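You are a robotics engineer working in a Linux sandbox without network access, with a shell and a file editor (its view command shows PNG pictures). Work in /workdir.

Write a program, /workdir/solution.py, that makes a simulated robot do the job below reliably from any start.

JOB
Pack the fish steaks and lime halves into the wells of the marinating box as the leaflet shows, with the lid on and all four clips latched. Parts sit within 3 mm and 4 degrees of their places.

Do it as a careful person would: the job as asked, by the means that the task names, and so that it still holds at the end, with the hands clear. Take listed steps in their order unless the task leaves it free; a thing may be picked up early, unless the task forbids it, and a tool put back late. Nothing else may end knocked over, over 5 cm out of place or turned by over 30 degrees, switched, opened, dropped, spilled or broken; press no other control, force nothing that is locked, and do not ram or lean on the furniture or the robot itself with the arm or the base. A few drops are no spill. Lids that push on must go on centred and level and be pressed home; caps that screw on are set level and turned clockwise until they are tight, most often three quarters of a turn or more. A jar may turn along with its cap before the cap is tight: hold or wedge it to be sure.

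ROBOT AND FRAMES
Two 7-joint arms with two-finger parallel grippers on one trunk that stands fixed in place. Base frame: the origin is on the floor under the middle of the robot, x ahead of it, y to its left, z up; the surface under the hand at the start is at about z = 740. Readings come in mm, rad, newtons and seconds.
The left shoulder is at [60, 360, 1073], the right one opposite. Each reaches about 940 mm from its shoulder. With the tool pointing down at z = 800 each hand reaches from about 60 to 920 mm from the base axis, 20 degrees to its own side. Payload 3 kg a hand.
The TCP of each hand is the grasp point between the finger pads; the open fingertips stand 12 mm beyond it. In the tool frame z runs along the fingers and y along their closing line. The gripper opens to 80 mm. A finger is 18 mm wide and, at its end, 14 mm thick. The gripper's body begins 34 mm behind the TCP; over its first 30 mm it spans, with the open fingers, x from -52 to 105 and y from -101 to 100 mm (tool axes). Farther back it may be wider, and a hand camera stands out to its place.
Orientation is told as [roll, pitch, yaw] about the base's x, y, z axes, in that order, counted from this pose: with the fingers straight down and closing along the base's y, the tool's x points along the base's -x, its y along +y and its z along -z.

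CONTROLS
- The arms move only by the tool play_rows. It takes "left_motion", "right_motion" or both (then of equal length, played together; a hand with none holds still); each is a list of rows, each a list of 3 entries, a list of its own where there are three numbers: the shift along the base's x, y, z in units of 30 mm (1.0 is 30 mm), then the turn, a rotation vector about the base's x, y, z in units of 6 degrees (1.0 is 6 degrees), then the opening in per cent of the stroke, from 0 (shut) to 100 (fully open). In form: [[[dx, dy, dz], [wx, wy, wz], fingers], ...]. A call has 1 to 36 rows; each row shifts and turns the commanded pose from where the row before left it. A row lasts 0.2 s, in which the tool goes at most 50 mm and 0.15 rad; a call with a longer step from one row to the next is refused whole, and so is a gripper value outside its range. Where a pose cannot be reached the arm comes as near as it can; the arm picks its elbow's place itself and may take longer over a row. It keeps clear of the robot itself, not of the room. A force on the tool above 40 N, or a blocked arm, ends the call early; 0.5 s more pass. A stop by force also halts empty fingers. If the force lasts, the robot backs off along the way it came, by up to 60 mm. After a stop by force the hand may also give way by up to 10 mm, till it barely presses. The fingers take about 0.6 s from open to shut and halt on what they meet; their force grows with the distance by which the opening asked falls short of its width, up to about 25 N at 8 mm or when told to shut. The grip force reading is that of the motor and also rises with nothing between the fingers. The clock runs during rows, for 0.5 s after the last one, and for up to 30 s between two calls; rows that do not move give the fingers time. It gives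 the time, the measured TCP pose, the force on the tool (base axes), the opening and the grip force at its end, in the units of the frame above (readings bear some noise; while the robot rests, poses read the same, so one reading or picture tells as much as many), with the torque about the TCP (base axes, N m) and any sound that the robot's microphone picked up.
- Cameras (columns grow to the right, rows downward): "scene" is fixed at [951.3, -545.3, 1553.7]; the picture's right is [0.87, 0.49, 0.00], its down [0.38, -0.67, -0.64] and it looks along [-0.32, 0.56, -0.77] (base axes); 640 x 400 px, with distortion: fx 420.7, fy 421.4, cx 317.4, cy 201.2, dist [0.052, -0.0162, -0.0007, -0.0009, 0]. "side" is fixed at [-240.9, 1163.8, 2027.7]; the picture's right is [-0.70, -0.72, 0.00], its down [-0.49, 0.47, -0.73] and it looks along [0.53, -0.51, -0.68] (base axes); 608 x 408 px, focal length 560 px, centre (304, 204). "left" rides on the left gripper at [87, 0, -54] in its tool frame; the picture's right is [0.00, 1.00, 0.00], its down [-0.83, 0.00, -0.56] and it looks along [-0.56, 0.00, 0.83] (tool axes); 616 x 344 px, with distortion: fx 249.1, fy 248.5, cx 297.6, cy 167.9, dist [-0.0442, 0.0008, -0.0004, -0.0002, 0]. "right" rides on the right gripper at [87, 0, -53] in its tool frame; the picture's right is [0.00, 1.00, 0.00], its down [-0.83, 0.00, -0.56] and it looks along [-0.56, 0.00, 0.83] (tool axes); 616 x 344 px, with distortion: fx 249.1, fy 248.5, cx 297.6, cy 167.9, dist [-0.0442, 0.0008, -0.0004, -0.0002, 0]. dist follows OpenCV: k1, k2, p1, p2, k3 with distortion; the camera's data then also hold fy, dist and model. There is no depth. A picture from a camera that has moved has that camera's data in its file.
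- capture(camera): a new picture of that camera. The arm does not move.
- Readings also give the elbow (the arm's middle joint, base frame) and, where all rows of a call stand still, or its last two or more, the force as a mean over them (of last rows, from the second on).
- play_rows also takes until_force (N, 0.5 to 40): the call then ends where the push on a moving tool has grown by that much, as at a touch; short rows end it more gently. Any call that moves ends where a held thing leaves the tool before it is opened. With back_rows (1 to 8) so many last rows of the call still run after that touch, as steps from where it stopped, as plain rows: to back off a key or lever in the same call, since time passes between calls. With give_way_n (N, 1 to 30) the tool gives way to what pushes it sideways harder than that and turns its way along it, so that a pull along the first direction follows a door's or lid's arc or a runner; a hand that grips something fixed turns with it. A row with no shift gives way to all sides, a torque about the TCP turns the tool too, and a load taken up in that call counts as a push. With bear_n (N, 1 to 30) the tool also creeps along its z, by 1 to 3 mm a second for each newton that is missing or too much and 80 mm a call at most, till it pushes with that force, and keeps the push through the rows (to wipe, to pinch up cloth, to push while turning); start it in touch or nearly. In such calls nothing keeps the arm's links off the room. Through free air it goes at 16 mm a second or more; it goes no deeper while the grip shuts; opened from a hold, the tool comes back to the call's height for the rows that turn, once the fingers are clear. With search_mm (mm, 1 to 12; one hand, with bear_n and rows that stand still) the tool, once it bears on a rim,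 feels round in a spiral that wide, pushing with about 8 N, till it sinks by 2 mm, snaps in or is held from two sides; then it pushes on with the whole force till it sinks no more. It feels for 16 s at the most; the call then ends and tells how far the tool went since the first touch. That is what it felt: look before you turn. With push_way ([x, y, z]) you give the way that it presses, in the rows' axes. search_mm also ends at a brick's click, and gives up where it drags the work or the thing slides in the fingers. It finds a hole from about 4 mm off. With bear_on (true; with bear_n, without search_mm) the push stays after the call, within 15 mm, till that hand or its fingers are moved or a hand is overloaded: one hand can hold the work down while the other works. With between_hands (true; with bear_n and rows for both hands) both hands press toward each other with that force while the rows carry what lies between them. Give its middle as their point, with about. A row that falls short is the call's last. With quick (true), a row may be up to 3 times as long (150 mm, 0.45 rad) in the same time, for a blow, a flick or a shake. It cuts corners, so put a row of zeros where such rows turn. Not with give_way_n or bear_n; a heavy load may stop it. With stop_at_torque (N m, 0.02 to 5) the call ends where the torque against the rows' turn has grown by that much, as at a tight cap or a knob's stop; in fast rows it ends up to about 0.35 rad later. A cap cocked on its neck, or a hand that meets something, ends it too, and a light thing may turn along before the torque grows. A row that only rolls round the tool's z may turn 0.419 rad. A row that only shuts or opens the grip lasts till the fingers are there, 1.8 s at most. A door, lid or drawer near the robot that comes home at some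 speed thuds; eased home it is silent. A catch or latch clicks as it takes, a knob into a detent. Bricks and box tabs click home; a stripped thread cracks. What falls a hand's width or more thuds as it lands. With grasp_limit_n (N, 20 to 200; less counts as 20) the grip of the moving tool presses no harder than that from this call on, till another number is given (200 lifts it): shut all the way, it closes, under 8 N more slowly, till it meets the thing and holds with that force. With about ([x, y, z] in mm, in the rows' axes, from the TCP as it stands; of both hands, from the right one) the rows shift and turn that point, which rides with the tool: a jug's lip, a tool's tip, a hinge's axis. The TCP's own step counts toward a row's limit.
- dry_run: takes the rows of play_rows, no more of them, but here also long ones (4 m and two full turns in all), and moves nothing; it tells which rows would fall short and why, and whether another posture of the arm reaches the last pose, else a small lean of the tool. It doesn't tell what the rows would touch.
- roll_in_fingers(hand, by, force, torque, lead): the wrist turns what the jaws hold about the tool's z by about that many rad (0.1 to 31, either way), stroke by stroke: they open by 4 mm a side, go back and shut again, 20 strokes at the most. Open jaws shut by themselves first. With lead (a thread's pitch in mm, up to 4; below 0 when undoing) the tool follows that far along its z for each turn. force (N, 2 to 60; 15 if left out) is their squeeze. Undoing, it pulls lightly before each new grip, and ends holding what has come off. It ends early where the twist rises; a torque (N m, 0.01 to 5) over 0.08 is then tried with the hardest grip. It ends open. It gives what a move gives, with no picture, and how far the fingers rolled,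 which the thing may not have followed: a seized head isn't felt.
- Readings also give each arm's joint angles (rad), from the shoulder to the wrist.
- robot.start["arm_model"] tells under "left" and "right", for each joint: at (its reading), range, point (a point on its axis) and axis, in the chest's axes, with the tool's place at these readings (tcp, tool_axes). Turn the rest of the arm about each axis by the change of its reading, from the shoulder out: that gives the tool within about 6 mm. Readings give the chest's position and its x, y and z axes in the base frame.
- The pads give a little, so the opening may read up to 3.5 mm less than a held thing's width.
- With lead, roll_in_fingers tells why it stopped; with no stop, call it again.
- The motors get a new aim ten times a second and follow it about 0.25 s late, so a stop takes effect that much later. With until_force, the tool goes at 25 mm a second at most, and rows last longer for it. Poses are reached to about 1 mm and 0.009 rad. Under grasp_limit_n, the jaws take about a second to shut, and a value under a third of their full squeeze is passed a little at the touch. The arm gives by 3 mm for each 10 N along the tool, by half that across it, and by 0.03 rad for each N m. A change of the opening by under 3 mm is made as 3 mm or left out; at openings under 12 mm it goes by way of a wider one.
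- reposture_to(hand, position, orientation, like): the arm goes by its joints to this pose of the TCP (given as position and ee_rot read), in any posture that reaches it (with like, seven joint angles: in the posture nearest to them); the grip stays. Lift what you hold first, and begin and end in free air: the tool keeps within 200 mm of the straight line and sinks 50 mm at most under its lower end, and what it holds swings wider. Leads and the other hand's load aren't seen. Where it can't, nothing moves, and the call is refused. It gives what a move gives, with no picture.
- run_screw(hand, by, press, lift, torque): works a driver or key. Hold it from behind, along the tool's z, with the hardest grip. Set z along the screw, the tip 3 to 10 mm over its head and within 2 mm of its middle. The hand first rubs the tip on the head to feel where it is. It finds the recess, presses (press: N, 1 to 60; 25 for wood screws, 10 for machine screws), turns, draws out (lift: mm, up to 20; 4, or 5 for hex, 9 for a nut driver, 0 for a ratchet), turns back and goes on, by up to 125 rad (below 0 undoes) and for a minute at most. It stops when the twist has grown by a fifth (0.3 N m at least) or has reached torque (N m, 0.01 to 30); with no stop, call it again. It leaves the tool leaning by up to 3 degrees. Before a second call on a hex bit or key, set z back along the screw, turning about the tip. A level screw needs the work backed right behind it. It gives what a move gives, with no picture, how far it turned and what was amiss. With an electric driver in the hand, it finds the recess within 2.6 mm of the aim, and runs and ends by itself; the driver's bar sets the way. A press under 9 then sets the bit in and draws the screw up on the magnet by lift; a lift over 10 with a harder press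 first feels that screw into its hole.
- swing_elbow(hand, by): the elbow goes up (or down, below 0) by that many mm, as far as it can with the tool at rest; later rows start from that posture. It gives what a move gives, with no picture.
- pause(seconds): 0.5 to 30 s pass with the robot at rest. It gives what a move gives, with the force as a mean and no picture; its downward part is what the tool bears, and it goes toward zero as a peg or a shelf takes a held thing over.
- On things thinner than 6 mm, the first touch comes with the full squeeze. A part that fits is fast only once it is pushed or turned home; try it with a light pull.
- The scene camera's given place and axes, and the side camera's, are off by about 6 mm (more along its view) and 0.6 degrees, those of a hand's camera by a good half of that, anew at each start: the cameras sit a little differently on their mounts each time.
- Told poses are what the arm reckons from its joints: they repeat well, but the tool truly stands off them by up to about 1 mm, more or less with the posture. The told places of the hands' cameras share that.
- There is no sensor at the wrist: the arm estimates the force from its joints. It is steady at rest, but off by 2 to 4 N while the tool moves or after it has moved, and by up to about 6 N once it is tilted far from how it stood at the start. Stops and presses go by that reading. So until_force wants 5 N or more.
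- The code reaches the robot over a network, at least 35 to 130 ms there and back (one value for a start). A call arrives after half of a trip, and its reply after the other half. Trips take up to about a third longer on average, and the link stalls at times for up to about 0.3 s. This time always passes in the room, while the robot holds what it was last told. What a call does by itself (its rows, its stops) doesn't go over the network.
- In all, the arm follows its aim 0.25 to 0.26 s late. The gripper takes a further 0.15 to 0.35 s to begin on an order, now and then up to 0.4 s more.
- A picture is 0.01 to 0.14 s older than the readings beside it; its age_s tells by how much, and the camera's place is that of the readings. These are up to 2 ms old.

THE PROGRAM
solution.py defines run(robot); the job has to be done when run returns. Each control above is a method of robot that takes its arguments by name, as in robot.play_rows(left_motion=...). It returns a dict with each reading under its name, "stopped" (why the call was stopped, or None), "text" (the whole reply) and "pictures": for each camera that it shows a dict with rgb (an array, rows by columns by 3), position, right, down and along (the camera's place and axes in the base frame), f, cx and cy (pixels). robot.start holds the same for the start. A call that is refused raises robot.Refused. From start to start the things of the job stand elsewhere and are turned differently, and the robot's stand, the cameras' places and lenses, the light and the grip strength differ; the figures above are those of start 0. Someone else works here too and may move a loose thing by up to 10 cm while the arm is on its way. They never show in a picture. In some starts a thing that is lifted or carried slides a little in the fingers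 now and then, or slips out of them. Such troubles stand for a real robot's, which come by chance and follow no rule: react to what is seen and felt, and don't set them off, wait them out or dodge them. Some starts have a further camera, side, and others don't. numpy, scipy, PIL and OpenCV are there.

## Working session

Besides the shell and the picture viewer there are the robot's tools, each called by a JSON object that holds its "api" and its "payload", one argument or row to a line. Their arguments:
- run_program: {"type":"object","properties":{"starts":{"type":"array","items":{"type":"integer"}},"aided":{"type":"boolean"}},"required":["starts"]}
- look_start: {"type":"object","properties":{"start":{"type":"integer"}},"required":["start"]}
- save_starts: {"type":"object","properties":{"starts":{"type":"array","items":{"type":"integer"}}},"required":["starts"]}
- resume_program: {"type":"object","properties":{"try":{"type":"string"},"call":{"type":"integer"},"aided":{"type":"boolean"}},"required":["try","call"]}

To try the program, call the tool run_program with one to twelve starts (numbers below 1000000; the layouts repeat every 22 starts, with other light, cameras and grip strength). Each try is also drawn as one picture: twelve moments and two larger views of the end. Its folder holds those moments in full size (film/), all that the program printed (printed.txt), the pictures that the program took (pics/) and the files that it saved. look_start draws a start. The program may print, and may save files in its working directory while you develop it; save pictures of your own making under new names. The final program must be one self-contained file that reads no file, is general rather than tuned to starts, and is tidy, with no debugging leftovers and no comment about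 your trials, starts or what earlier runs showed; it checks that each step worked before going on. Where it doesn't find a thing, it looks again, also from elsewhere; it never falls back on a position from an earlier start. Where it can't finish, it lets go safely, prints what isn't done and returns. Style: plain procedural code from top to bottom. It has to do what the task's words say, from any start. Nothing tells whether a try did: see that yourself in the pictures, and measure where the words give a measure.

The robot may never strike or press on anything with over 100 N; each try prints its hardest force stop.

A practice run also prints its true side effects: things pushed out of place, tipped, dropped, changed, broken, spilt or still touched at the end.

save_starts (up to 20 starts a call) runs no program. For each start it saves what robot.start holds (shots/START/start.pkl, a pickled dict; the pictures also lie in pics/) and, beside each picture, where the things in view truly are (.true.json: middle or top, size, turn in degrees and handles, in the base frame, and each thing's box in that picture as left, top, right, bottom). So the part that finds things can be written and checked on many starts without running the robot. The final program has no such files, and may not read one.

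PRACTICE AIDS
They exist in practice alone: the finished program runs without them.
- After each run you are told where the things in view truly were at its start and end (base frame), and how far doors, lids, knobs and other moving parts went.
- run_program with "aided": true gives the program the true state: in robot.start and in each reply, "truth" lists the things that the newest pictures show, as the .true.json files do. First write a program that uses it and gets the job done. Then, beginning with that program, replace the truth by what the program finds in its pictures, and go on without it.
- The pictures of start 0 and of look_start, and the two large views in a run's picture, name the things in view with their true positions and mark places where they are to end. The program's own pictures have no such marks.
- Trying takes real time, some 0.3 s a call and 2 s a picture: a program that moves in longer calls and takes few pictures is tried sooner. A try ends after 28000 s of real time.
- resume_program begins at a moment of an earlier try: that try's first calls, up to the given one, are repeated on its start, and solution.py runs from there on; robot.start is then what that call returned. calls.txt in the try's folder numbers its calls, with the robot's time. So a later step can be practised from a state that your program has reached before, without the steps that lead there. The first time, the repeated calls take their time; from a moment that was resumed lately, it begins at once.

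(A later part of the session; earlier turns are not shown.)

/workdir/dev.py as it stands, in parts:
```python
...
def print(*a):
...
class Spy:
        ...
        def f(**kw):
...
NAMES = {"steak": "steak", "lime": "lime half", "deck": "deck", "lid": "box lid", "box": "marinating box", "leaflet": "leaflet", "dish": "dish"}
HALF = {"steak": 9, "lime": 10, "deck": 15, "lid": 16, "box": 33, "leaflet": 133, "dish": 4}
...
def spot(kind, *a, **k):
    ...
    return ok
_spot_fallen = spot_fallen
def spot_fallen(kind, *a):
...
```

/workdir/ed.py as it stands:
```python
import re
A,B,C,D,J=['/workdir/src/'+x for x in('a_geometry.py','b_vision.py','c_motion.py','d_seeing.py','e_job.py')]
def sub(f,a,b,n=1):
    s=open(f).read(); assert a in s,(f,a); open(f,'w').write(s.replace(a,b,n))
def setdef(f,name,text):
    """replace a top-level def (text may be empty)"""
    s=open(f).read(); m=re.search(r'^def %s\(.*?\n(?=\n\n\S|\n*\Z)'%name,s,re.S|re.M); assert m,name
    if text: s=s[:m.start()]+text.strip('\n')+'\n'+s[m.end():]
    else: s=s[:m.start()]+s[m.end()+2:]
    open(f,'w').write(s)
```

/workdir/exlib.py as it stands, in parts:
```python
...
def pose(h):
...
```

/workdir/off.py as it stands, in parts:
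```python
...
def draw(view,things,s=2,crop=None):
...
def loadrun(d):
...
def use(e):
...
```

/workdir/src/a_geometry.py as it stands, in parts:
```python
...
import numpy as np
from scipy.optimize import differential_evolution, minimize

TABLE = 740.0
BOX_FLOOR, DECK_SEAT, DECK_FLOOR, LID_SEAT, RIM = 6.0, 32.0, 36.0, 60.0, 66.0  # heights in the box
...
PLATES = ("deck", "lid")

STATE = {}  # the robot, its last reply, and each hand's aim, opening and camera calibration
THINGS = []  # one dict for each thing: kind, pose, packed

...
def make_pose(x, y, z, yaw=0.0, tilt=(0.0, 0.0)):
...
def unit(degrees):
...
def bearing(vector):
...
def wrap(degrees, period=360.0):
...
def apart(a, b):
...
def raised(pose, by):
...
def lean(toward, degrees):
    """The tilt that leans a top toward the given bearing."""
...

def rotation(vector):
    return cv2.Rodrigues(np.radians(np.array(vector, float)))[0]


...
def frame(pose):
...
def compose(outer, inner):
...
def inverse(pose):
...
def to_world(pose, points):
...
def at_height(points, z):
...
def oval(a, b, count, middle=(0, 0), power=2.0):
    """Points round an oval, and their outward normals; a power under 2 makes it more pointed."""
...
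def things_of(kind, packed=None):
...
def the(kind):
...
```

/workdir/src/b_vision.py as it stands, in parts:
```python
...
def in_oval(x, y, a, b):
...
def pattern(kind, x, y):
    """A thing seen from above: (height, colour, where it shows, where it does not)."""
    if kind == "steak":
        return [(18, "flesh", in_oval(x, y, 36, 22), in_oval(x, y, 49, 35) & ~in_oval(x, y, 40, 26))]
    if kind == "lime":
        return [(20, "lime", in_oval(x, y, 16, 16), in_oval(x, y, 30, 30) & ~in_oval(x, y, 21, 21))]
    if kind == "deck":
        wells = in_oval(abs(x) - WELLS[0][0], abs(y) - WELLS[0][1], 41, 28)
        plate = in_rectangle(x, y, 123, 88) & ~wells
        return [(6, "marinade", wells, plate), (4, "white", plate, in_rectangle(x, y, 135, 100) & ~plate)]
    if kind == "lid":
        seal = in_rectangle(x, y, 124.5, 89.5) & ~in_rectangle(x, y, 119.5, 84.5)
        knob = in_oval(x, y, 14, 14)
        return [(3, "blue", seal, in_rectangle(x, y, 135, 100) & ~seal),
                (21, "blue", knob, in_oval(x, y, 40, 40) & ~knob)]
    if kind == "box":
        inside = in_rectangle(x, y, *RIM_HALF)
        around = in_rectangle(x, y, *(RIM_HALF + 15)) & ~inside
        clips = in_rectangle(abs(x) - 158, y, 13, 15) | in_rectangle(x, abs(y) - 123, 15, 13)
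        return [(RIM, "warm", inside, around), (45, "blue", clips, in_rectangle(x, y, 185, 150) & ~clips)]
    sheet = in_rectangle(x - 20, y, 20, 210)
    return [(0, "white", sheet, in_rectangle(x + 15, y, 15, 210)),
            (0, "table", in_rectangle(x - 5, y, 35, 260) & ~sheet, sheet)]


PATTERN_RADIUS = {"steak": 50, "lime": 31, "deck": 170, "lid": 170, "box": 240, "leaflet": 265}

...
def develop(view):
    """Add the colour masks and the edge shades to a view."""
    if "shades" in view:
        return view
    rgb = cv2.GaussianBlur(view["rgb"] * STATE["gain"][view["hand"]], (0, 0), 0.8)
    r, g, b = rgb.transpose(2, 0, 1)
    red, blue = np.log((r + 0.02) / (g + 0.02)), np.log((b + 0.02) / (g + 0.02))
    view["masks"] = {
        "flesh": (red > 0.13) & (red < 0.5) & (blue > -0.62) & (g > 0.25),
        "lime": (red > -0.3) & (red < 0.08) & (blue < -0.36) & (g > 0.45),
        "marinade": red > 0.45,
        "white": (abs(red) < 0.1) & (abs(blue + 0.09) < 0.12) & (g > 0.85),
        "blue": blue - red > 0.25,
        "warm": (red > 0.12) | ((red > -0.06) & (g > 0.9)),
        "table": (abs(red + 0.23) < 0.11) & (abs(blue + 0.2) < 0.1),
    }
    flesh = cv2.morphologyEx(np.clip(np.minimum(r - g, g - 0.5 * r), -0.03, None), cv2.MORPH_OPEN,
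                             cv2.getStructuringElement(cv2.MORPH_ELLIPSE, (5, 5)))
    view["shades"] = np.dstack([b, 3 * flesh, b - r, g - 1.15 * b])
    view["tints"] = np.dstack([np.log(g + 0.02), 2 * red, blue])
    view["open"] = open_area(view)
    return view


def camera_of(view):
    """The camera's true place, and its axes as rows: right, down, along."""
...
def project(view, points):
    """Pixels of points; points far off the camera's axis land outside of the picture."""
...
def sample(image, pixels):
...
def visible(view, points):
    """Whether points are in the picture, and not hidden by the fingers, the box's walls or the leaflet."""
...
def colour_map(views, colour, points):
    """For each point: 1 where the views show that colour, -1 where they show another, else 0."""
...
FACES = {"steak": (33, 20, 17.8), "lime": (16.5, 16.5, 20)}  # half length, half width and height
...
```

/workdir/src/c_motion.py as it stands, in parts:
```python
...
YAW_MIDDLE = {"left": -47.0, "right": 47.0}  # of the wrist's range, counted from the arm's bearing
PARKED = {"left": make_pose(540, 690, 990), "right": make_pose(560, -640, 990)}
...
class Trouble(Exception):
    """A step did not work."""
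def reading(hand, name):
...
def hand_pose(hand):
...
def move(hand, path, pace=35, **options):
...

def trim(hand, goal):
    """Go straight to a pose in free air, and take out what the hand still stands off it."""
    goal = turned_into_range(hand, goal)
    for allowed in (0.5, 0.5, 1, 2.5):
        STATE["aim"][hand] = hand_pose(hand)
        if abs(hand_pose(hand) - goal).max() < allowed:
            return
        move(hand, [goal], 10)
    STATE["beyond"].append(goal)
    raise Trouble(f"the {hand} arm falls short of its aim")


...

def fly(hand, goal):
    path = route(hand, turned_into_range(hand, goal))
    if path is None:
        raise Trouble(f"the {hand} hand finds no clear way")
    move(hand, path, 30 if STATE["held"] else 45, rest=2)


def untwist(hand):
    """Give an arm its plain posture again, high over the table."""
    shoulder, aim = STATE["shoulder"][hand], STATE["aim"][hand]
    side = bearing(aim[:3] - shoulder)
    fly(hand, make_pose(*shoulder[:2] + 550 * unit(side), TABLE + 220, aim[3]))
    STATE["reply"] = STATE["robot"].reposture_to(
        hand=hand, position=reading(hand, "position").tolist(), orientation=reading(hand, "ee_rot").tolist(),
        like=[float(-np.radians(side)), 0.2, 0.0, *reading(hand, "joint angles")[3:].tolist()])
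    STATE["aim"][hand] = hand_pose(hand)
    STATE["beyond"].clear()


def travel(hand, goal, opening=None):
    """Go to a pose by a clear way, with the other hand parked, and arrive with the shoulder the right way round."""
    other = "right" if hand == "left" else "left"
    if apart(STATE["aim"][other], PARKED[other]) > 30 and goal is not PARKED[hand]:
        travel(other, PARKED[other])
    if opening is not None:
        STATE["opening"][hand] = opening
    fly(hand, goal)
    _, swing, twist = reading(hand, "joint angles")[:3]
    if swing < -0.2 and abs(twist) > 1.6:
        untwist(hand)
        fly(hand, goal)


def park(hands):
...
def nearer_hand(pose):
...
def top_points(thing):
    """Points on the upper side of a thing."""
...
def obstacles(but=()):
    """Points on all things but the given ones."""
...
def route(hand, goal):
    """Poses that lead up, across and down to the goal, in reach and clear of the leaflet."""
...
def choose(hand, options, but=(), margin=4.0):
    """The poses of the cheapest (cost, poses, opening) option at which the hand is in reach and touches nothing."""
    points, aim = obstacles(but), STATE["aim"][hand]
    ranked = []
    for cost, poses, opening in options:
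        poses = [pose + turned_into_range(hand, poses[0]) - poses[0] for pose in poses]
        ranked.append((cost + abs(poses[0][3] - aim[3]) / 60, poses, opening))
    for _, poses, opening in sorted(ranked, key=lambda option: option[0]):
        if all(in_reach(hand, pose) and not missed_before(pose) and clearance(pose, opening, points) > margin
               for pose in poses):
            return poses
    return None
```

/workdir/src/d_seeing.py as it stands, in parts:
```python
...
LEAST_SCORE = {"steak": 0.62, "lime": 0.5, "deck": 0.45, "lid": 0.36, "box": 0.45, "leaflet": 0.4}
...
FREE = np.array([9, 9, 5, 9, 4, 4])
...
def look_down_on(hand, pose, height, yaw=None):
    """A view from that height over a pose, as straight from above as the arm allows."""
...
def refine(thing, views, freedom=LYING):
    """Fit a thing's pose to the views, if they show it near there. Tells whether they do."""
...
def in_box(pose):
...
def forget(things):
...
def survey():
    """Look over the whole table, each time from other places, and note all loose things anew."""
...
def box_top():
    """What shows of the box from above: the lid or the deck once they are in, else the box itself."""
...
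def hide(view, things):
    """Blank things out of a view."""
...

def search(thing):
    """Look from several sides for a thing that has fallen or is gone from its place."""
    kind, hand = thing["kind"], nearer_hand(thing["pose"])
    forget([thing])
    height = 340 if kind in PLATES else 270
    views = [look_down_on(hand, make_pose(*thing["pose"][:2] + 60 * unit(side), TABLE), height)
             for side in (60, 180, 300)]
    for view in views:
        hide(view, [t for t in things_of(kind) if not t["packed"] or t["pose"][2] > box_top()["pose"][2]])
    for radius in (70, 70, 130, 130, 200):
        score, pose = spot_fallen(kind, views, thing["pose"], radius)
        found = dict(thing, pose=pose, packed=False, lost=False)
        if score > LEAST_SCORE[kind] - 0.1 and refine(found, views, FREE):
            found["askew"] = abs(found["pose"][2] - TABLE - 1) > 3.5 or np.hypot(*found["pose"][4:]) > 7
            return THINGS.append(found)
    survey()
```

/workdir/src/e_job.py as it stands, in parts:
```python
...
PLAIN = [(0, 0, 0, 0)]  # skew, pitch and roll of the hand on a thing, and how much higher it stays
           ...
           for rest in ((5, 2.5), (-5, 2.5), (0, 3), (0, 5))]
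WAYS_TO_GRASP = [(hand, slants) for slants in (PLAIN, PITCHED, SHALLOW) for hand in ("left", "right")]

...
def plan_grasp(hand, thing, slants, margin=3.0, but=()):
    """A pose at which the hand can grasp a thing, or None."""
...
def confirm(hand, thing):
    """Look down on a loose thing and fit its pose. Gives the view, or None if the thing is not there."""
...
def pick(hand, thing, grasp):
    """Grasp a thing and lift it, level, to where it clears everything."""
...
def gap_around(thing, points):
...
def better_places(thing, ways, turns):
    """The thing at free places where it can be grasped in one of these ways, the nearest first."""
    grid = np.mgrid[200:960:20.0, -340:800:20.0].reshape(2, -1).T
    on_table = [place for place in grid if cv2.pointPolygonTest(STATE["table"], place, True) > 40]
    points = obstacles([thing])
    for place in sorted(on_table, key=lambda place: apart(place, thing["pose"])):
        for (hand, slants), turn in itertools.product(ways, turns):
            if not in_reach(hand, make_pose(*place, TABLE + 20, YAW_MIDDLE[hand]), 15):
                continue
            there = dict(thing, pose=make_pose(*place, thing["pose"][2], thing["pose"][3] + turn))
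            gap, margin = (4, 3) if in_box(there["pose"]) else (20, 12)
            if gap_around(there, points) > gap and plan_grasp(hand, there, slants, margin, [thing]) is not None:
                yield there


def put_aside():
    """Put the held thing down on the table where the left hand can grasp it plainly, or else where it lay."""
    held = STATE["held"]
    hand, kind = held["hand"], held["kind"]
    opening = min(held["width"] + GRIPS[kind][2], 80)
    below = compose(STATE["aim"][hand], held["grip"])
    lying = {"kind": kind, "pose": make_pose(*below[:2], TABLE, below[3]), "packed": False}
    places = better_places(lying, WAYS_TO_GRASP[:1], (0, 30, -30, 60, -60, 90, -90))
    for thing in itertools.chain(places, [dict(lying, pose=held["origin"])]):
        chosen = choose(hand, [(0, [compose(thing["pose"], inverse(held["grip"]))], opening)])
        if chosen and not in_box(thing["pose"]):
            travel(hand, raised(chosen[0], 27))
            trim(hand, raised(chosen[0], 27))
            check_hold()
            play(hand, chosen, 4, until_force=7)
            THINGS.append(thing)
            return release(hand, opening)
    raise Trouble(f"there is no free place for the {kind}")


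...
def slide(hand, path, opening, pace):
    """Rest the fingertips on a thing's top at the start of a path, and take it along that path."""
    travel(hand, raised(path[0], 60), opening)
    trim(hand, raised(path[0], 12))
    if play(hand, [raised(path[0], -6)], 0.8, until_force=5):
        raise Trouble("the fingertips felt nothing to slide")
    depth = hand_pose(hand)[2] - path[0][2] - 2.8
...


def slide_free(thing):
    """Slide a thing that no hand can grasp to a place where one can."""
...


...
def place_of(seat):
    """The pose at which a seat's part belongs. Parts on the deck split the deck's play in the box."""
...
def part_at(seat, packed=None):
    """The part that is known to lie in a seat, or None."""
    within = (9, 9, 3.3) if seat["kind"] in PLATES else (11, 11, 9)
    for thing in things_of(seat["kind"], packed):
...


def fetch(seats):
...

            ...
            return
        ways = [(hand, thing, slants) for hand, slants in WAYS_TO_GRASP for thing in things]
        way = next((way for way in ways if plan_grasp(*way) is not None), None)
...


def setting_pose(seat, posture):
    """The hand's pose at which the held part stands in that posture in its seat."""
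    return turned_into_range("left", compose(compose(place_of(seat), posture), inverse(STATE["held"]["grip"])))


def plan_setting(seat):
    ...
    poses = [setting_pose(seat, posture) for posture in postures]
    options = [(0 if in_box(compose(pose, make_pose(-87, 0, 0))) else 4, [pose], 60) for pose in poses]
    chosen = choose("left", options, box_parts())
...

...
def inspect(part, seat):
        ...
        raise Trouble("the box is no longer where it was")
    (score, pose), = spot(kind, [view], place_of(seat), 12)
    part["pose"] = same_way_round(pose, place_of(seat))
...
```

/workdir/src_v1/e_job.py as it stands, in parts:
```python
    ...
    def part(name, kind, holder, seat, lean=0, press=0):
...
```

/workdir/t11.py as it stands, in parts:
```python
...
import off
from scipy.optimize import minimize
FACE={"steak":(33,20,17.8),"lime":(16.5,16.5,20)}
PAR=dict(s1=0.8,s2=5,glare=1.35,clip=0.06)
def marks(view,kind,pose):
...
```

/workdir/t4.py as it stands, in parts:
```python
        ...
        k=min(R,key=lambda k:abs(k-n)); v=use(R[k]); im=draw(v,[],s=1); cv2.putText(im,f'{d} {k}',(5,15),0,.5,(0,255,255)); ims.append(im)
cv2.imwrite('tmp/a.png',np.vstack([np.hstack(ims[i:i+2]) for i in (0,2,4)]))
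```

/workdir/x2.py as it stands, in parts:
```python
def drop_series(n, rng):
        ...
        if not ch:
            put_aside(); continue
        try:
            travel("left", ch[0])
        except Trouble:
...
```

```bash
cd /workdir && cat > e4.py <<'EOF'
exec(open('ed.py').read())
setdef(C,'fly','''
def fly(hand, goal):
    """Go to a pose by a clear way. Tells whether the arm gets there."""
    path = route(hand, turned_into_range(hand, goal))
    if path is None:
        raise Trouble(f"the {hand} hand finds no clear way")
    move(hand, path, 30 if STATE["held"] else 45, rest=2)
    return abs(hand_pose(hand) - path[-1]).max() < 12
''')
setdef(C,'untwist','''
def untwist(hand):
    """Give an arm its plain posture again, high over the table."""
    shoulder = STATE["shoulder"][hand]
    side = bearing(STATE["aim"][hand][:3] - shoulder)
    high = make_pose(*shoulder[:2] + 550 * unit(side), TABLE + 220, side + YAW_MIDDLE[hand])
    fly(hand, high)
    STATE["reply"] = STATE["robot"].reposture_to(
        hand=hand, position=high[:3].tolist(), orientation=np.radians([0, 0, high[3]]).tolist(),
        like=np.radians([-side, 10, 0, 125, 0, 45, YAW_MIDDLE[hand]]).tolist())
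    STATE["aim"][hand] = hand_pose(hand)
''')
setdef(C,'travel','''
def travel(hand, goal, opening=None):
    """Go to a pose with the other hand parked, and anew if the shoulder or the wrist has swung round."""
    other = "right" if hand == "left" else "left"
    if apart(STATE["aim"][other], PARKED[other]) > 30 and goal is not PARKED[hand]:
        travel(other, PARKED[other])
    if opening is not None:
        STATE["opening"][hand] = opening
    if fly(hand, goal) and (abs(reading(hand, "joint angles")[[2, 4]]) < (1.7, 2.0)).all():
        return
    untwist(hand)
    if not fly(hand, goal):
        fall_short(hand, goal)
''')
sub(C,'''    STATE["beyond"].append(goal)
    raise Trouble(f"the {hand} arm falls short of its aim")
''','''    fall_short(hand, goal)
''')
sub(C,'''def trim(hand, goal):''','''def fall_short(hand, goal):
    STATE["beyond"].append(turned_into_range(hand, goal))
    raise Trouble(f"the {hand} arm falls short of its aim")


def trim(hand, goal):''')
setdef(C,'turned_into_range','''
def twist_of(hand, pose):
    """How far the wrist is turned from the middle of its range."""
    return pose[3] - bearing(pose[:3] - STATE["shoulder"][hand]) - YAW_MIDDLE[hand]


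def turned_into_range(hand, pose):
    return pose + make_pose(0, 0, 0, wrap(twist_of(hand, pose)) - twist_of(hand, pose))
''')
sub(C,'''        ranked.append((cost + abs(poses[0][3] - aim[3]) / 60, poses, opening))''','''        strain = abs(poses[0][3] - aim[3]) / 60 + (twist_of(hand, poses[0]) / 70) ** 2
        ranked.append((cost + strain, poses, opening))''')
sub(J,'else 4, [pose], 60)','else 8, [pose], 60)')
EOF
python3 e4.py; python3 chk.py; cat > t5.py <<'EOF'
from off import *
ims=[]
for d in ('28_33','28_35','28_37','28_42'):
    R=loadrun(d); G={}
    for n,e in R.items():
        if e['state'].get('face'): G.setdefault(e['state']['face']['id'],[]).append(e)
    for k,E in G.items():
        at=E[0]['state']['face']['at']; T=[t for e in E for t in e['truth'] if 'steak' in t['name']]
        T=[t for t in T if t.get('tilt',0)>5 and apart(t['centre'],at)<85] or T
        t=min(T,key=lambda t:apart(t['centre'],at)); row=[]
        for e in E:
            v=use(e); row.append(draw(v,[],s=1.5)); c=(project(v,np.array(t['centre']))*1.5).astype(int); im=np.pad(row[-1],((80,80),(80,80),(0,0))); c=np.clip(c,0,[924,516]); row[-1]=np.ascontiguousarray(im[c[1]:c[1]+160,c[0]:c[0]+160])
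        cv2.putText(row[0],f"{d[3:]} {k} {t.get('tilt',0)}",(3,12),0,.45,(0,255,255)); ims.append(np.hstack(row))
cv2.imwrite('tmp/a.png',np.vstack([np.hstack(ims[i:i+2]) for i in range(0,16,2)]))
EOF
python3 t5.py
```

```text
unused set()
unused local fit {'unknown'}
```

View /workdir/tmp/a.png

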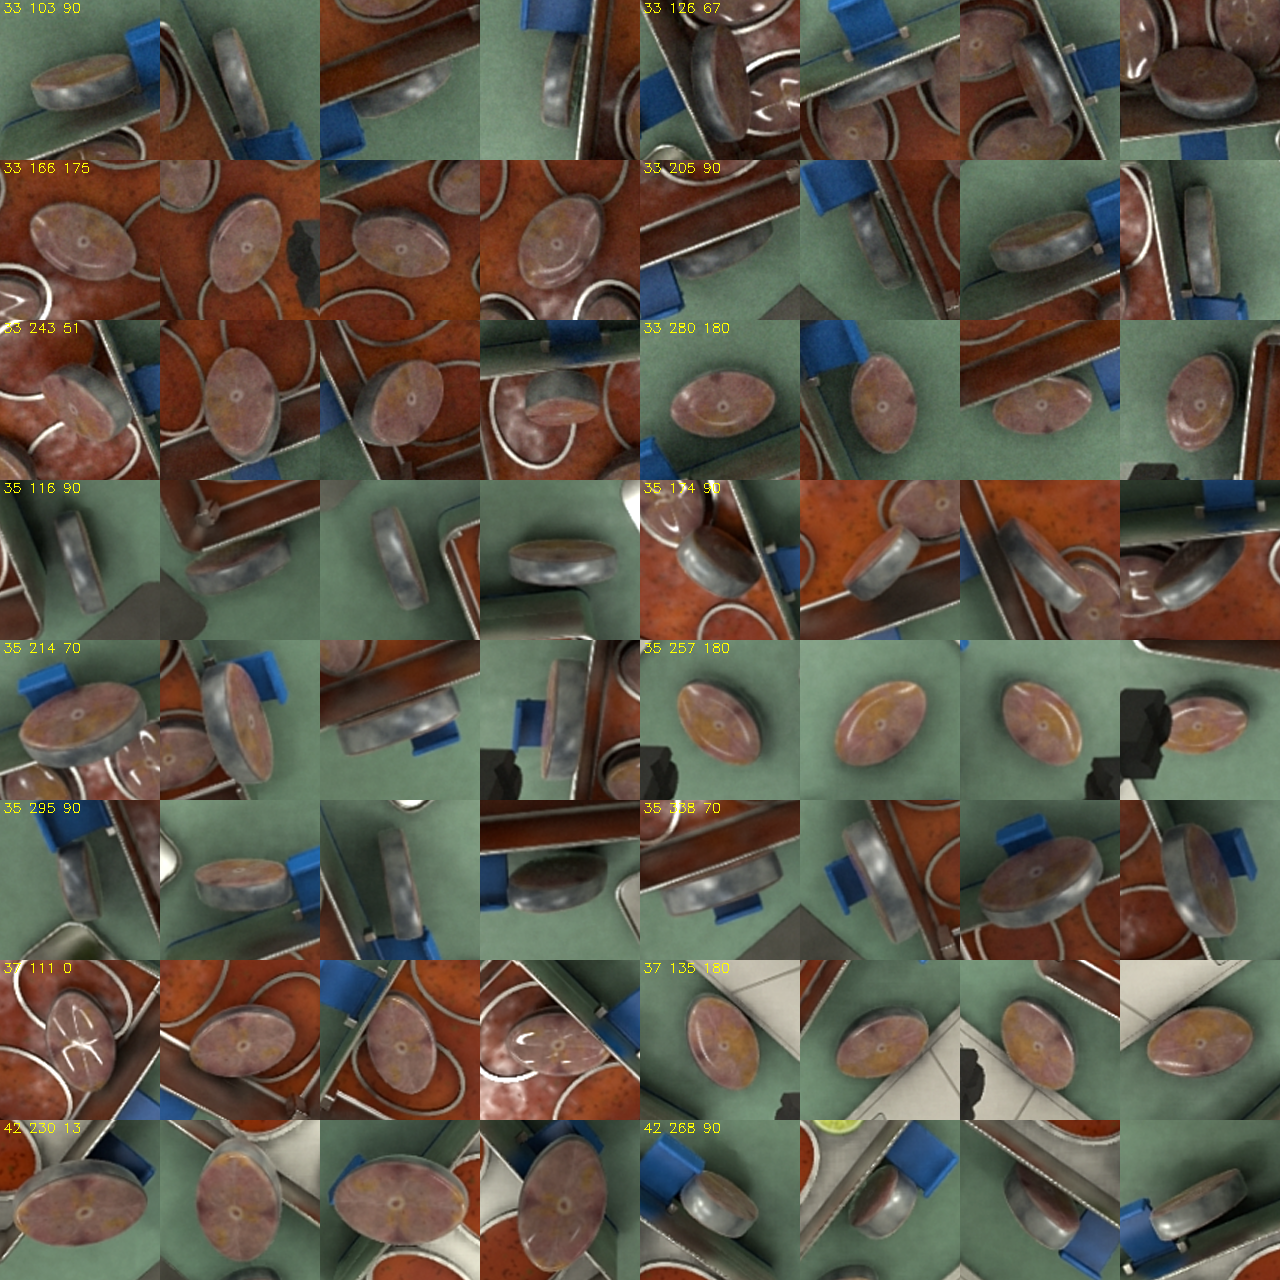

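```bash
cd /workdir && python3 chk.py && cat > fall.py <<'EOF'
from off import *
def fallcases():
    for d in ('28_33','28_35','28_37','28_42'):
        R=loadrun(d); G={}
        for n,e in R.items():
            if e['state'].get('face'): G.setdefault(e['state']['face']['id'],[]).append(e)
        for k,E in G.items():
            at=E[0]['state']['face']['at']; A=[t for e in E for t in e['truth'] if 'steak' in t['name']]
            T=[t for t in A if t.get('tilt',0)>5 and apart(t['centre'],at)<85] or A
            t=min(T,key=lambda t:apart(t['centre'],at))
            yield d,k,[use(e) for e in E],at,t,[a for a in A if apart(a['centre'],t['centre'])>3]
if __name__=='__main__':
    def tint(v,P):
        rgb=cv2.GaussianBlur(v['rgb']*STATE['gain'][v['hand']],(0,0),.8); c=sample(rgb,project(v,P)[None])[0][visible(v,P[None])[0]]
        return np.c_[np.log((c[:,[0,2]]+.02)/(c[:,1:2]+.02)),c[:,1]]
    for d,k,V,at,t,_ in fallcases():
        if t.get('tilt')==90:
            P=np.array(t['centre'])+[0,0,24]+np.random.uniform(-3,3,(60,3))
            c=np.vstack([tint(v,P) for v in V]); print(d,k,np.percentile(c,[10,50,90],axis=0).T.ravel())
    for d,ns in (('27_33',(212,236,230)),('27_44',(332,355)),('25_25',0),('25_26',0),('25_27',0),('25_28',0),('25_29',0),('25_34',0)):
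        R=loadrun(d); ns=ns or [n for n,e in R.items() if 'confirm' in e['stack'] and any('lime' in t['name'] and apart(t['centre'],e['view']['position'])<30 for t in e['truth'])][:1]
        for n in ns:
            v=use(R[n])
            for t in R[n]['truth']:
                if 'lime' in t['name']:
                    P=np.array(t['centre'])+[0,0,8]+np.random.uniform(-9,9,(200,3))*[1,1,0]; c=tint(v,P)
                    if len(c): print(d,n,t.get('tilt',0),np.percentile(c,[10,50,90],axis=0).T.ravel())
EOF
python3 fall.py
```

```text
unused set()
unused local fit {'unknown'}
28_33 103 [-0.07 -0.04 -0.03 -0.03 -0.01  0.    0.46  0.56  0.85]
28_33 205 [-0.06 -0.03 -0.02 -0.04 -0.02 -0.    0.46  0.55  0.73]
28_35 116 [-0.05 -0.04 -0.03 -0.04 -0.01 -0.    0.53  0.66  0.93]
28_35 174 [-0.03 -0.02 -0.02 -0.06 -0.04 -0.03  0.65  0.73  0.89]
28_35 295 [-0.05 -0.04 -0.03 -0.03 -0.01  0.    0.55  0.58  0.77]
28_42 268 [-0.03 -0.02 -0.   -0.09 -0.08 -0.07  0.66  0.74  0.85]
27_33 212 169 [-0.21 -0.18 -0.14 -1.34 -1.12 -0.8   0.93  1.04  1.15]
27_33 212 0 [-0.06 -0.05 -0.04 -0.8  -0.72 -0.56  1.1   1.14  1.2 ]
27_33 236 180 [-0.22 -0.17 -0.14 -1.21 -0.99 -0.77  0.98  1.1   1.21]
27_33 236 0 [-0.06 -0.05 -0.04 -0.79 -0.72 -0.55  1.17  1.23  1.3 ]
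27_33 230 180 [-0.22 -0.19 -0.15 -1.32 -1.1  -0.84  0.98  1.1   1.22]
27_33 230 0 [-0.06 -0.05 -0.04 -0.86 -0.74 -0.62  1.19  1.24  1.31]
27_44 332 0 [-0.06 -0.05 -0.03 -0.78 -0.67 -0.49  1.08  1.15  1.28]
27_44 332 158 [-0.28 -0.24 -0.22 -1.23 -1.17 -0.81  0.72  0.84  1.02]
27_44 355 0 [-0.05 -0.05 -0.04 -0.77 -0.71 -0.54  1.16  1.21  1.3 ]
27_44 355 180 [-0.27 -0.23 -0.2  -1.14 -0.92 -0.75  0.67  0.79  0.9 ]
25_25 164 0 [-0.06 -0.05 -0.04 -0.81 -0.71 -0.47  1.19  1.26  1.35]
25_25 164 0 [-0.06 -0.06 -0.05 -0.85 -0.74 -0.6   1.08  1.15  1.22]
25_26 214 0 [-0.06 -0.05 -0.04 -0.8  -0.68 -0.48  1.36  1.47  1.57]
25_26 214 0 [-0.06 -0.05 -0.04 -0.84 -0.72 -0.57  1.19  1.28  1.36]
25_27 202 0 [-0.06 -0.05 -0.04 -0.81 -0.71 -0.53  1.09  1.18  1.24]
25_27 202 0 [-0.07 -0.07 -0.05 -0.87 -0.75 -0.63  0.94  1.    1.05]
25_28 383 0 [-0.05 -0.04 -0.03 -0.8  -0.69 -0.49  1.29  1.37  1.48]
25_28 383 0 [-0.05 -0.04 -0.03 -0.81 -0.69 -0.51  1.31  1.38  1.48]
25_29 187 0 [-0.05 -0.05 -0.03 -0.79 -0.69 -0.47  1.41  1.48  1.58]
25_29 187 0 [-0.05 -0.05 -0.03 -0.79 -0.68 -0.46  1.42  1.49  1.61]
25_34 173 0 [-0.05 -0.05 -0.04 -0.81 -0.71 -0.49  1.26  1.33  1.44]
25_34 173 0 [-0.05 -0.05 -0.04 -0.78 -0.68 -0.52  1.31  1.4   1.5 ]
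```

```bash
cd /workdir && cat > e5.py <<'EOF'
exec(open('ed.py').read())
sub(A,'from scipy.optimize import differential_evolution, minimize\n','from scipy.optimize import minimize\nfrom scipy.spatial.transform import Rotation\n')
sub(B,'''        "lime": (red > -0.3) & (red < 0.08) & (blue < -0.36) & (g > 0.45),
''','''        "skin": (abs(red + 0.03) < 0.07) & (abs(blue + 0.03) < 0.09) & (g > 0.2) & (g < 1.2),
        "pulp": (red > -0.12) & (red < 0.08) & (blue < -0.36) & (g > 0.45),
        "peel": (red < -0.12) & (blue < -0.5),
''')
sub(B,'[(20, "lime", in_oval','[(20, "pulp", in_oval')
setdef(B,'spot_fallen','''
def surface(kind):
    """A thing's sides: (colour, points that show it and points beside them that do not, normals)."""
    size = PATTERN_RADIUS[kind]
    scatter = RANDOM.uniform(-size, size, (40000, 2))
    sides = [(colour, at_height(np.array([scatter[yes][:50], scatter[no][:50]]), height), [(0, 0, 1)] * 50)
             for height, colour, yes, no in pattern(kind, *scatter.T)]
    if kind == "steak":
        outline, normals = oval(37, 23.5, 28)
        sides += [("flesh", sides[0][1] * (1, 1, 0), [(0, 0, -1)] * 50)]
        sides += [("skin", np.array([at_height(outline, z) for z in heights]), at_height(normals, 0))
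                  for heights in ((5, -4), (13, 22))]
    return sides


def likeness(sides, views, poses):
    """How well the views match a thing with these sides at each of many poses, 1 at best."""
    turns = (Rotation.from_rotvec(at_height(poses[:, 4:], 0), degrees=True)
             * Rotation.from_euler("z", poses[:, 3:4], degrees=True)).inv().as_matrix()
    votes, area = 0.0, 1.0
    for view, (colour, points, normals) in itertools.product(views, sides):
        yes, no = [colour_map([view], colour, half @ turns + poses[:, None, :3]) for half in points]
        sight = camera_of(view)[0] - poses[:, None, :3]
        facing = np.maximum((normals @ turns * sight).sum(-1) / np.linalg.norm(sight, axis=-1), 0)
        votes = votes + (facing * (yes - no) * abs(yes * no)).sum(1)
        area = area + (facing * (1 + abs(yes * no))).sum(1)
    return votes / area


def spot_fallen(kind, views, around, radius):
    """The score and the pose, at any height and tilt, at which the views best match a kind of thing."""
    sides, tilt = surface(kind), 95 if kind == "steak" else 35
    poses = make_pose(*around[:2], TABLE + 38) + RANDOM.uniform(-1, 1, (9000, 6)) * (radius, radius, 40, 90, tilt, tilt)
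    reach = np.repeat([1, 130 / PATTERN_RADIUS[kind]], 3)
    for keep in (200, 150, 100, 75, 50, 30, 20, 10, 5, 2, 1):
        best = poses[np.argsort(-likeness(sides, views, poses))[:keep]]
        poses = np.vstack([best, best.repeat(1200 // keep, 0) + RANDOM.normal(0, keep ** 0.35, (1200, 6)) * reach])
    scores = likeness(sides, views, poses)
    return scores.max(), poses[scores.argmax()]
''')
sub(A,'''THINGS = []  #''','''RANDOM = np.random.default_rng(0)
THINGS = []  #''')
s=open(A).read(); s=s.replace('RANDOM = np.random.default_rng(0)\n','').replace('\nSTATE = {}','\nRANDOM = np.random.default_rng(0)\nSTATE = {}'); open(A,'w').write(s)
EOF
cp -r src src_bak28; python3 e5.py; python3 chk.py; cat > t6.py <<'EOF'
from fall import *
for d,k,V,at,t,others in fallcases():
    for v in V:
        develop(v)
        for o in others:
            if o.get('tilt',0)<5 or o['tilt']>170: hide(v,[new('steak',*np.array(o['centre'])-[0,0,9],o['yaw'])])
            else: cv2.circle(v['open'],tuple(project(v,np.array(o['centre'])).astype(int).tolist()),30,0,-1)
    out=[]
    t0=time.time(); s,p=spot_fallen('steak',V,at,80); c=to_world(p,[0,0,9])
    print(d,k,'%.1fs dist %.0f'%(time.time()-t0,apart(at,t['centre'])),'%.2f'%s,(c-t['centre']).round(1),'tilt %.0f'%np.hypot(*p[4:]),t.get('tilt',0)); sys.stdout.flush()
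EOF
timeout 570 python3 t6.py
```

```text
unused set()
unused local fit {'unknown'}
28_33 103 8.0s dist 33 0.71 [-5.  -0.4 -2.3] tilt 93 90
28_33 126 8.2s dist 6 0.65 [-2.5  5.1 -5.1] tilt 77 67
28_33 166 7.9s dist 77 0.80 [ 2.6 -0.4 -1.9] tilt 15 175
28_33 205 8.7s dist 33 0.61 [ 7.3 -0.2 -4. ] tilt 84 90
28_33 243 11.2s dist 4 0.73 [ 0.4 -2.3  1.6] tilt 50 51
28_33 280 10.3s dist 36 0.84 [ 0.9 -0.2 -2. ] tilt 175 180
28_35 116 10.6s dist 36 0.76 [-1.8 -0.9 -1. ] tilt 88 90
28_35 174 11.2s dist 38 0.59 [ 2.2  0.3 -0.6] tilt 89 90
28_35 214 11.1s dist 10 0.85 [-2.3 -1.9 -0.6] tilt 104 70
28_35 257 10.0s dist 69 0.84 [-0.  -2.9 -1.8] tilt 1 180
28_35 295 10.6s dist 22 0.71 [ 1.9 -0.3 -0.2] tilt 90 90
28_35 338 10.1s dist 9 0.91 [-0.2  1.  -1.9] tilt 106 70
28_37 111 10.4s dist 4 0.61 [ 0.4  2.1 -6.4] tilt 6 0
28_37 135 10.6s dist 63 0.89 [ 2.8 -1.  -0.9] tilt 8 180
28_42 230 10.6s dist 2 0.80 [-0.7  0.4 -3.4] tilt 17 13
28_42 268 10.2s dist 32 0.64 [-2.7  0.2  1. ] tilt 94 90
```

```bash
cd /workdir && cat > e6.py <<'EOF'
exec(open('ed.py').read())
sub(B,'''    if kind == "deck":
        wells =''','''    if kind == "upturned lime":
        return [(3, "peel", in_oval(x, y, 16, 16), in_oval(x, y, 30, 30) & ~in_oval(x, y, 20, 20))]
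    if kind == "deck":
        wells =''')
sub(B,'"lime": 31, "deck"','"lime": 31, "upturned lime": 31, "deck"')
sub(B,'''    poses = make_pose(*around[:2], TABLE + 38) + RANDOM.uniform(-1, 1, (9000, 6)) * (radius, radius, 40, 90, tilt, tilt)
''','''    spread = make_pose(radius, radius, 40, 90, (tilt, tilt))
    poses = make_pose(*around[:2], TABLE + 38) + RANDOM.uniform(-spread, spread, (9000, 6))
''')
sub(A,'''def rotation(vector):''','''def slope_of(pose):
    return np.hypot(*pose[4:])


def rotation(vector):''')
setdef(D,'search','''
def search(thing):
    """Look from several sides for a thing that has fallen or is gone from its place."""
    kind, hand = thing["kind"], nearer_hand(thing["pose"])
    forget([thing])
    height = 340 if kind in PLATES else 270
    views = [look_down_on(hand, make_pose(*thing["pose"][:2] + 90 * unit(side), TABLE), height)
             for side in range(0, 360, 90)]
    for view in views:
        hide(view, [t for t in things_of(kind) if not t["packed"] or t["pose"][2] > box_top()["pose"][2]])
    guises = [kind, "upturned lime"] if kind == "lime" else [kind]
    for radius, guise in itertools.product((75, 75, 130, 130, 200), guises):
        score, pose = spot_fallen(guise, views, thing["pose"], radius)
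        if kind == "steak" and frame(pose)[2, 2] < 0:
            pose = compose(pose, make_pose(0, 0, 18, 0, (180, 0)))
        found = dict(thing, pose=pose, packed=False, lost=False, upturned=guise != kind)
        if score > LEAST_SCORE[kind] - 0.08 and (guise != kind or slope_of(pose) > 35 or refine(found, views, FREE)):
            found["askew"] = guise != kind or abs(found["pose"][2] - TABLE - 1) > 3.5 or slope_of(found["pose"]) > 7
            return THINGS.append(found)
    survey()
''')
setdef(J,'slide_free','''
def drag_path(hand, thing, touch, shift):
    """Poses at which the shut fingertips take a point of a thing along by shift, or None."""
    shifts = np.linspace(0, make_pose(*shift, 0), 8)
    options = [(slant, shifts + raised(make_pose(*touch, turn, lean(toward, slant)), 13 + slant / 10), 0)
               for toward in (bearing(STATE["shoulder"][hand] - touch), bearing(shift))
               for slant in range(0, 46, 5) for turn in range(0, 360, 20)]
    return choose(hand, options, [thing], 2)


def slide_free(thing):
    """Slide a thing that no hand can grasp to a place where one can."""
    hand = min(PARKED, key=lambda hand: apart(STATE["shoulder"][hand], thing["pose"]))
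    if not (thing.get("askew") or confirm(hand, thing)):
        return
    pose, points = thing["pose"], obstacles([thing])
    way = unit(bearing(STATE["shoulder"][hand] - pose[:3]) - pose[3])
    near_edge = (*way / max(abs(way) / (108, 74)), 9)
    touch = to_world(pose, near_edge if thing["kind"] in PLATES else (0, 0, FACES[thing["kind"]][2]))
    for there in better_places(thing, WAYS_TO_GRASP[2:] if in_box(pose) else WAYS_TO_GRASP[2:4], [0]):
        gaps = [gap_around(dict(thing, pose=between), points) for between in np.linspace(pose, there["pose"], 8)]
        path = min(gaps) >= min(gaps[0], 10) and drag_path(hand, thing, touch, (there["pose"] - pose)[:2])
        if path:
            thing.update(pose=there["pose"], lost=True)
            return slide(hand, path, 0, 5)
    raise Trouble(f"the {thing['kind']} lies out of reach")


def topple(steak):
    """Draw the top of a steak that stands on edge away from the box's wall, so that it falls flat."""
    pose, points, rim = steak["pose"], top_points(steak), top_points(the("box"))
    middle, normal = to_world(pose, (0, 0, 9)), frame(pose)[:3, 2]
    shifts = [40 * unit(bearing(normal) + turn) for turn in (0, 180)]
    shift = max(shifts, key=lambda shift: min(apart(middle[:2] + shift / 4, point) for point in rim
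                                              if point[2] > TABLE + RIM - 1))
    path = drag_path("left", steak, points[points[:, 2].argmax()] - 8 * normal, shift)
    if path is None:
        raise Trouble("a steak stands on edge out of reach")
    steak["lost"] = True
    slide("left", path, 0, 4)


def turn_over(lime):
    """Tip a lime half that lies on its cut face past its rim, so that it rolls onto its back."""
    grasp = plan_grasp("left", lime, STEEP)
    if grasp is None:
        raise Trouble("the lime half cannot be turned over")
    pick("left", lime, grasp)
    STATE["held"]["grip"] = inverse(make_pose(0, 0, 39, 0, lean(0, -35)))
    put_aside()
''')
sub(J,'''WAYS_TO_GRASP = [''','''STEEP = [(skew, 48, 0, -2) for skew in range(-90, 90, 15)]
WAYS_TO_GRASP = [''')
sub(J,'''def put_aside():
    """Put the held thing down on the table where the left hand can grasp it plainly, or else where it lay."""''','''def put_aside(slants=PLAIN):
    """Put the held thing down on the table where the left hand can grasp it, or else where it lay."""''')
sub(J,'better_places(lying, WAYS_TO_GRASP[:1], (0','better_places(lying, [("left", slants)], (0')
sub(J,'''gap, margin = (4, 3) if in_box(there["pose"]) else (20, 12)''','''gap, margin = 4 if in_box(there["pose"]) else 20, 12 if slants is PLAIN else 3.5''')
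sub(J,'''        ways = [(hand, thing, slants) for hand''','''        if kind == "steak" and slope_of(things[0]["pose"]) > 55:
            topple(things[0])
            continue
        ways = [(hand, thing, slants) for hand''')
sub(J,'''                return
            put_aside()
    raise''','''                return
            put_aside(STEEP if thing.get("upturned") else PLAIN)
            if thing.get("upturned"):
                turn_over(THINGS[-1])
    raise''')
sub(J,'raised(path[0], -6)], 0.8','raised(path[0], -9)], 0.8')
sub(J,'''(9, 9, 3.3) if seat["kind"] in PLATES else (11, 11, 9)''','''{"steak": (26, 26, 11), "lime": (9, 9, 9)}.get(seat["kind"], (9, 9, 3.3))''')
sub(J,'spot(kind, [view], place_of(seat), 12)','spot(kind, [view], place_of(seat), 12 + apart(part["pose"], place_of(seat)))')
EOF
python3 e6.py; python3 chk.py; cat > t7.py <<'EOF'
from fall import *
import os
for d in sorted(glob.glob('runs/02[1457]_*')):
    R=loadrun(d); N=[n for n,e in R.items() if 'search' in e['stack'] and 'survey' not in e['stack']]
    txt=open(d+'/log.txt').read(); cnt={}
    for i in range(0,len(N)-2,3):
        import re
        m=re.search(r'\[%d\] FALLEN (\w+) (\S+) \[(.*?)\]'%N[i+2],txt)
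        if not m: continue
        kind=m[1]; cnt[kind]=cnt.get(kind,0)+1
        if cnt[kind]>2 or (kind=='steak' and d[-2:] not in('28','45')): continue
        V=[use(R[n]) for n in N[i:i+3]]; at=np.mean([v['position'] for v in V],0)
        T=[t for n in N[i:i+3] for t in R[n]['truth'] if NAMES[kind] in t['name']]; t=min(T,key=lambda t:apart(t['centre'],np.array(m[3].split(),float)))
        for v in V: hide(v,[x for x in things_of(kind) if not x["packed"] or x["pose"][2] > box_top()["pose"][2]])
        out=[]
        for g in {'lime':['lime','upturned lime'],'steak':['steak']}.get(kind,[kind]*2):
            s,p=spot_fallen(g,V,at,75); f=dict(kind=kind,pose=p); ok=g==kind and refine(f,V,FREE)
            out+=['| %.2f'%s,(to_world(p,[0,0,HALF[kind]])-t['centre']).round().astype(int),'%.0f'%slope_of(p),ok and (to_world(f['pose'],[0,0,HALF[kind]])-t['centre']).round().astype(int)]
        if kind=='steak':
            for v in V: hide(v,[f])
            out+=['false %.2f'%spot_fallen(kind,V,at,130)[0]]
        print(d[5:],N[i],kind,'off %.0f'%apart(at,t['centre']),t.get('tilt',0),*out); sys.stdout.flush()
EOF
timeout 570 python3 t7.py
```

```text
unused set()
unused local fit {'unknown'}
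021_start23 520 lid off 50 0 | 0.87 [-2  0  0] 0 [-1  0  2] | 0.84 [ 0  1 -1] 1 [-1  0  2]
025_start28 122 steak off 7 0 | 0.64 [ 1 -3  4] 12 [-1  0  6] false 0.44
025_start28 134 steak off 2 0 | 0.66 [ 1 -1  4] 9 [-1  0  7] false 0.43
025_start43 429 lid off 17 0 | 0.86 [0 0 2] 2 [0 0 2] | 0.88 [0 0 0] 1 [0 0 2]
027_start33 212 lime off 44 169 | 0.40 [ 5 -1 -6] 104 False | 0.99 [-3  3  2] 23 False
027_start33 232 lime off 2 180 | 0.19 [-16  15 -22] 102 False | 1.00 [ 1 -1  0] 1 False
027_start35 238 lime off 1 0 | 0.99 [-4  1 -1] 27 [-2  0  0] | 0.49 [  0 -21 -21] 92 False
027_start35 270 lime off 3 0 | 0.99 [-1 -2  0] 18 [-1 -1  0] | 0.42 [  5 -23   0] 98 False
027_start35 620 lid off 27 17 | 0.90 [ 1 -1  0] 18 [0 0 0] | 0.82 [ 0 -1 -1] 18 [0 0 0]
027_start44 236 deck off 106 23 | 0.81 [-1  1  2] 23 [0 1 0] | 0.83 [-1  4  1] 22 [0 1 0]
027_start44 301 lime off 7 0 | 0.94 [ 2 -2  7] 16 [2 0 1] | 0.53 [ 7 -2 24] 102 False
027_start44 312 lime off 82 0 | 0.92 [-3  0 -4] 30 [-3  0 -2] | 0.63 [-15  11 -11] 107 False
027_start45 77 steak off 3 8 | 0.67 [ 0  3 -2] 5 [-1  0  4] false 0.41
027_start45 90 steak off 1 8 | 0.62 [-1  1  1] 4 [-1  0  4] false 0.44
```

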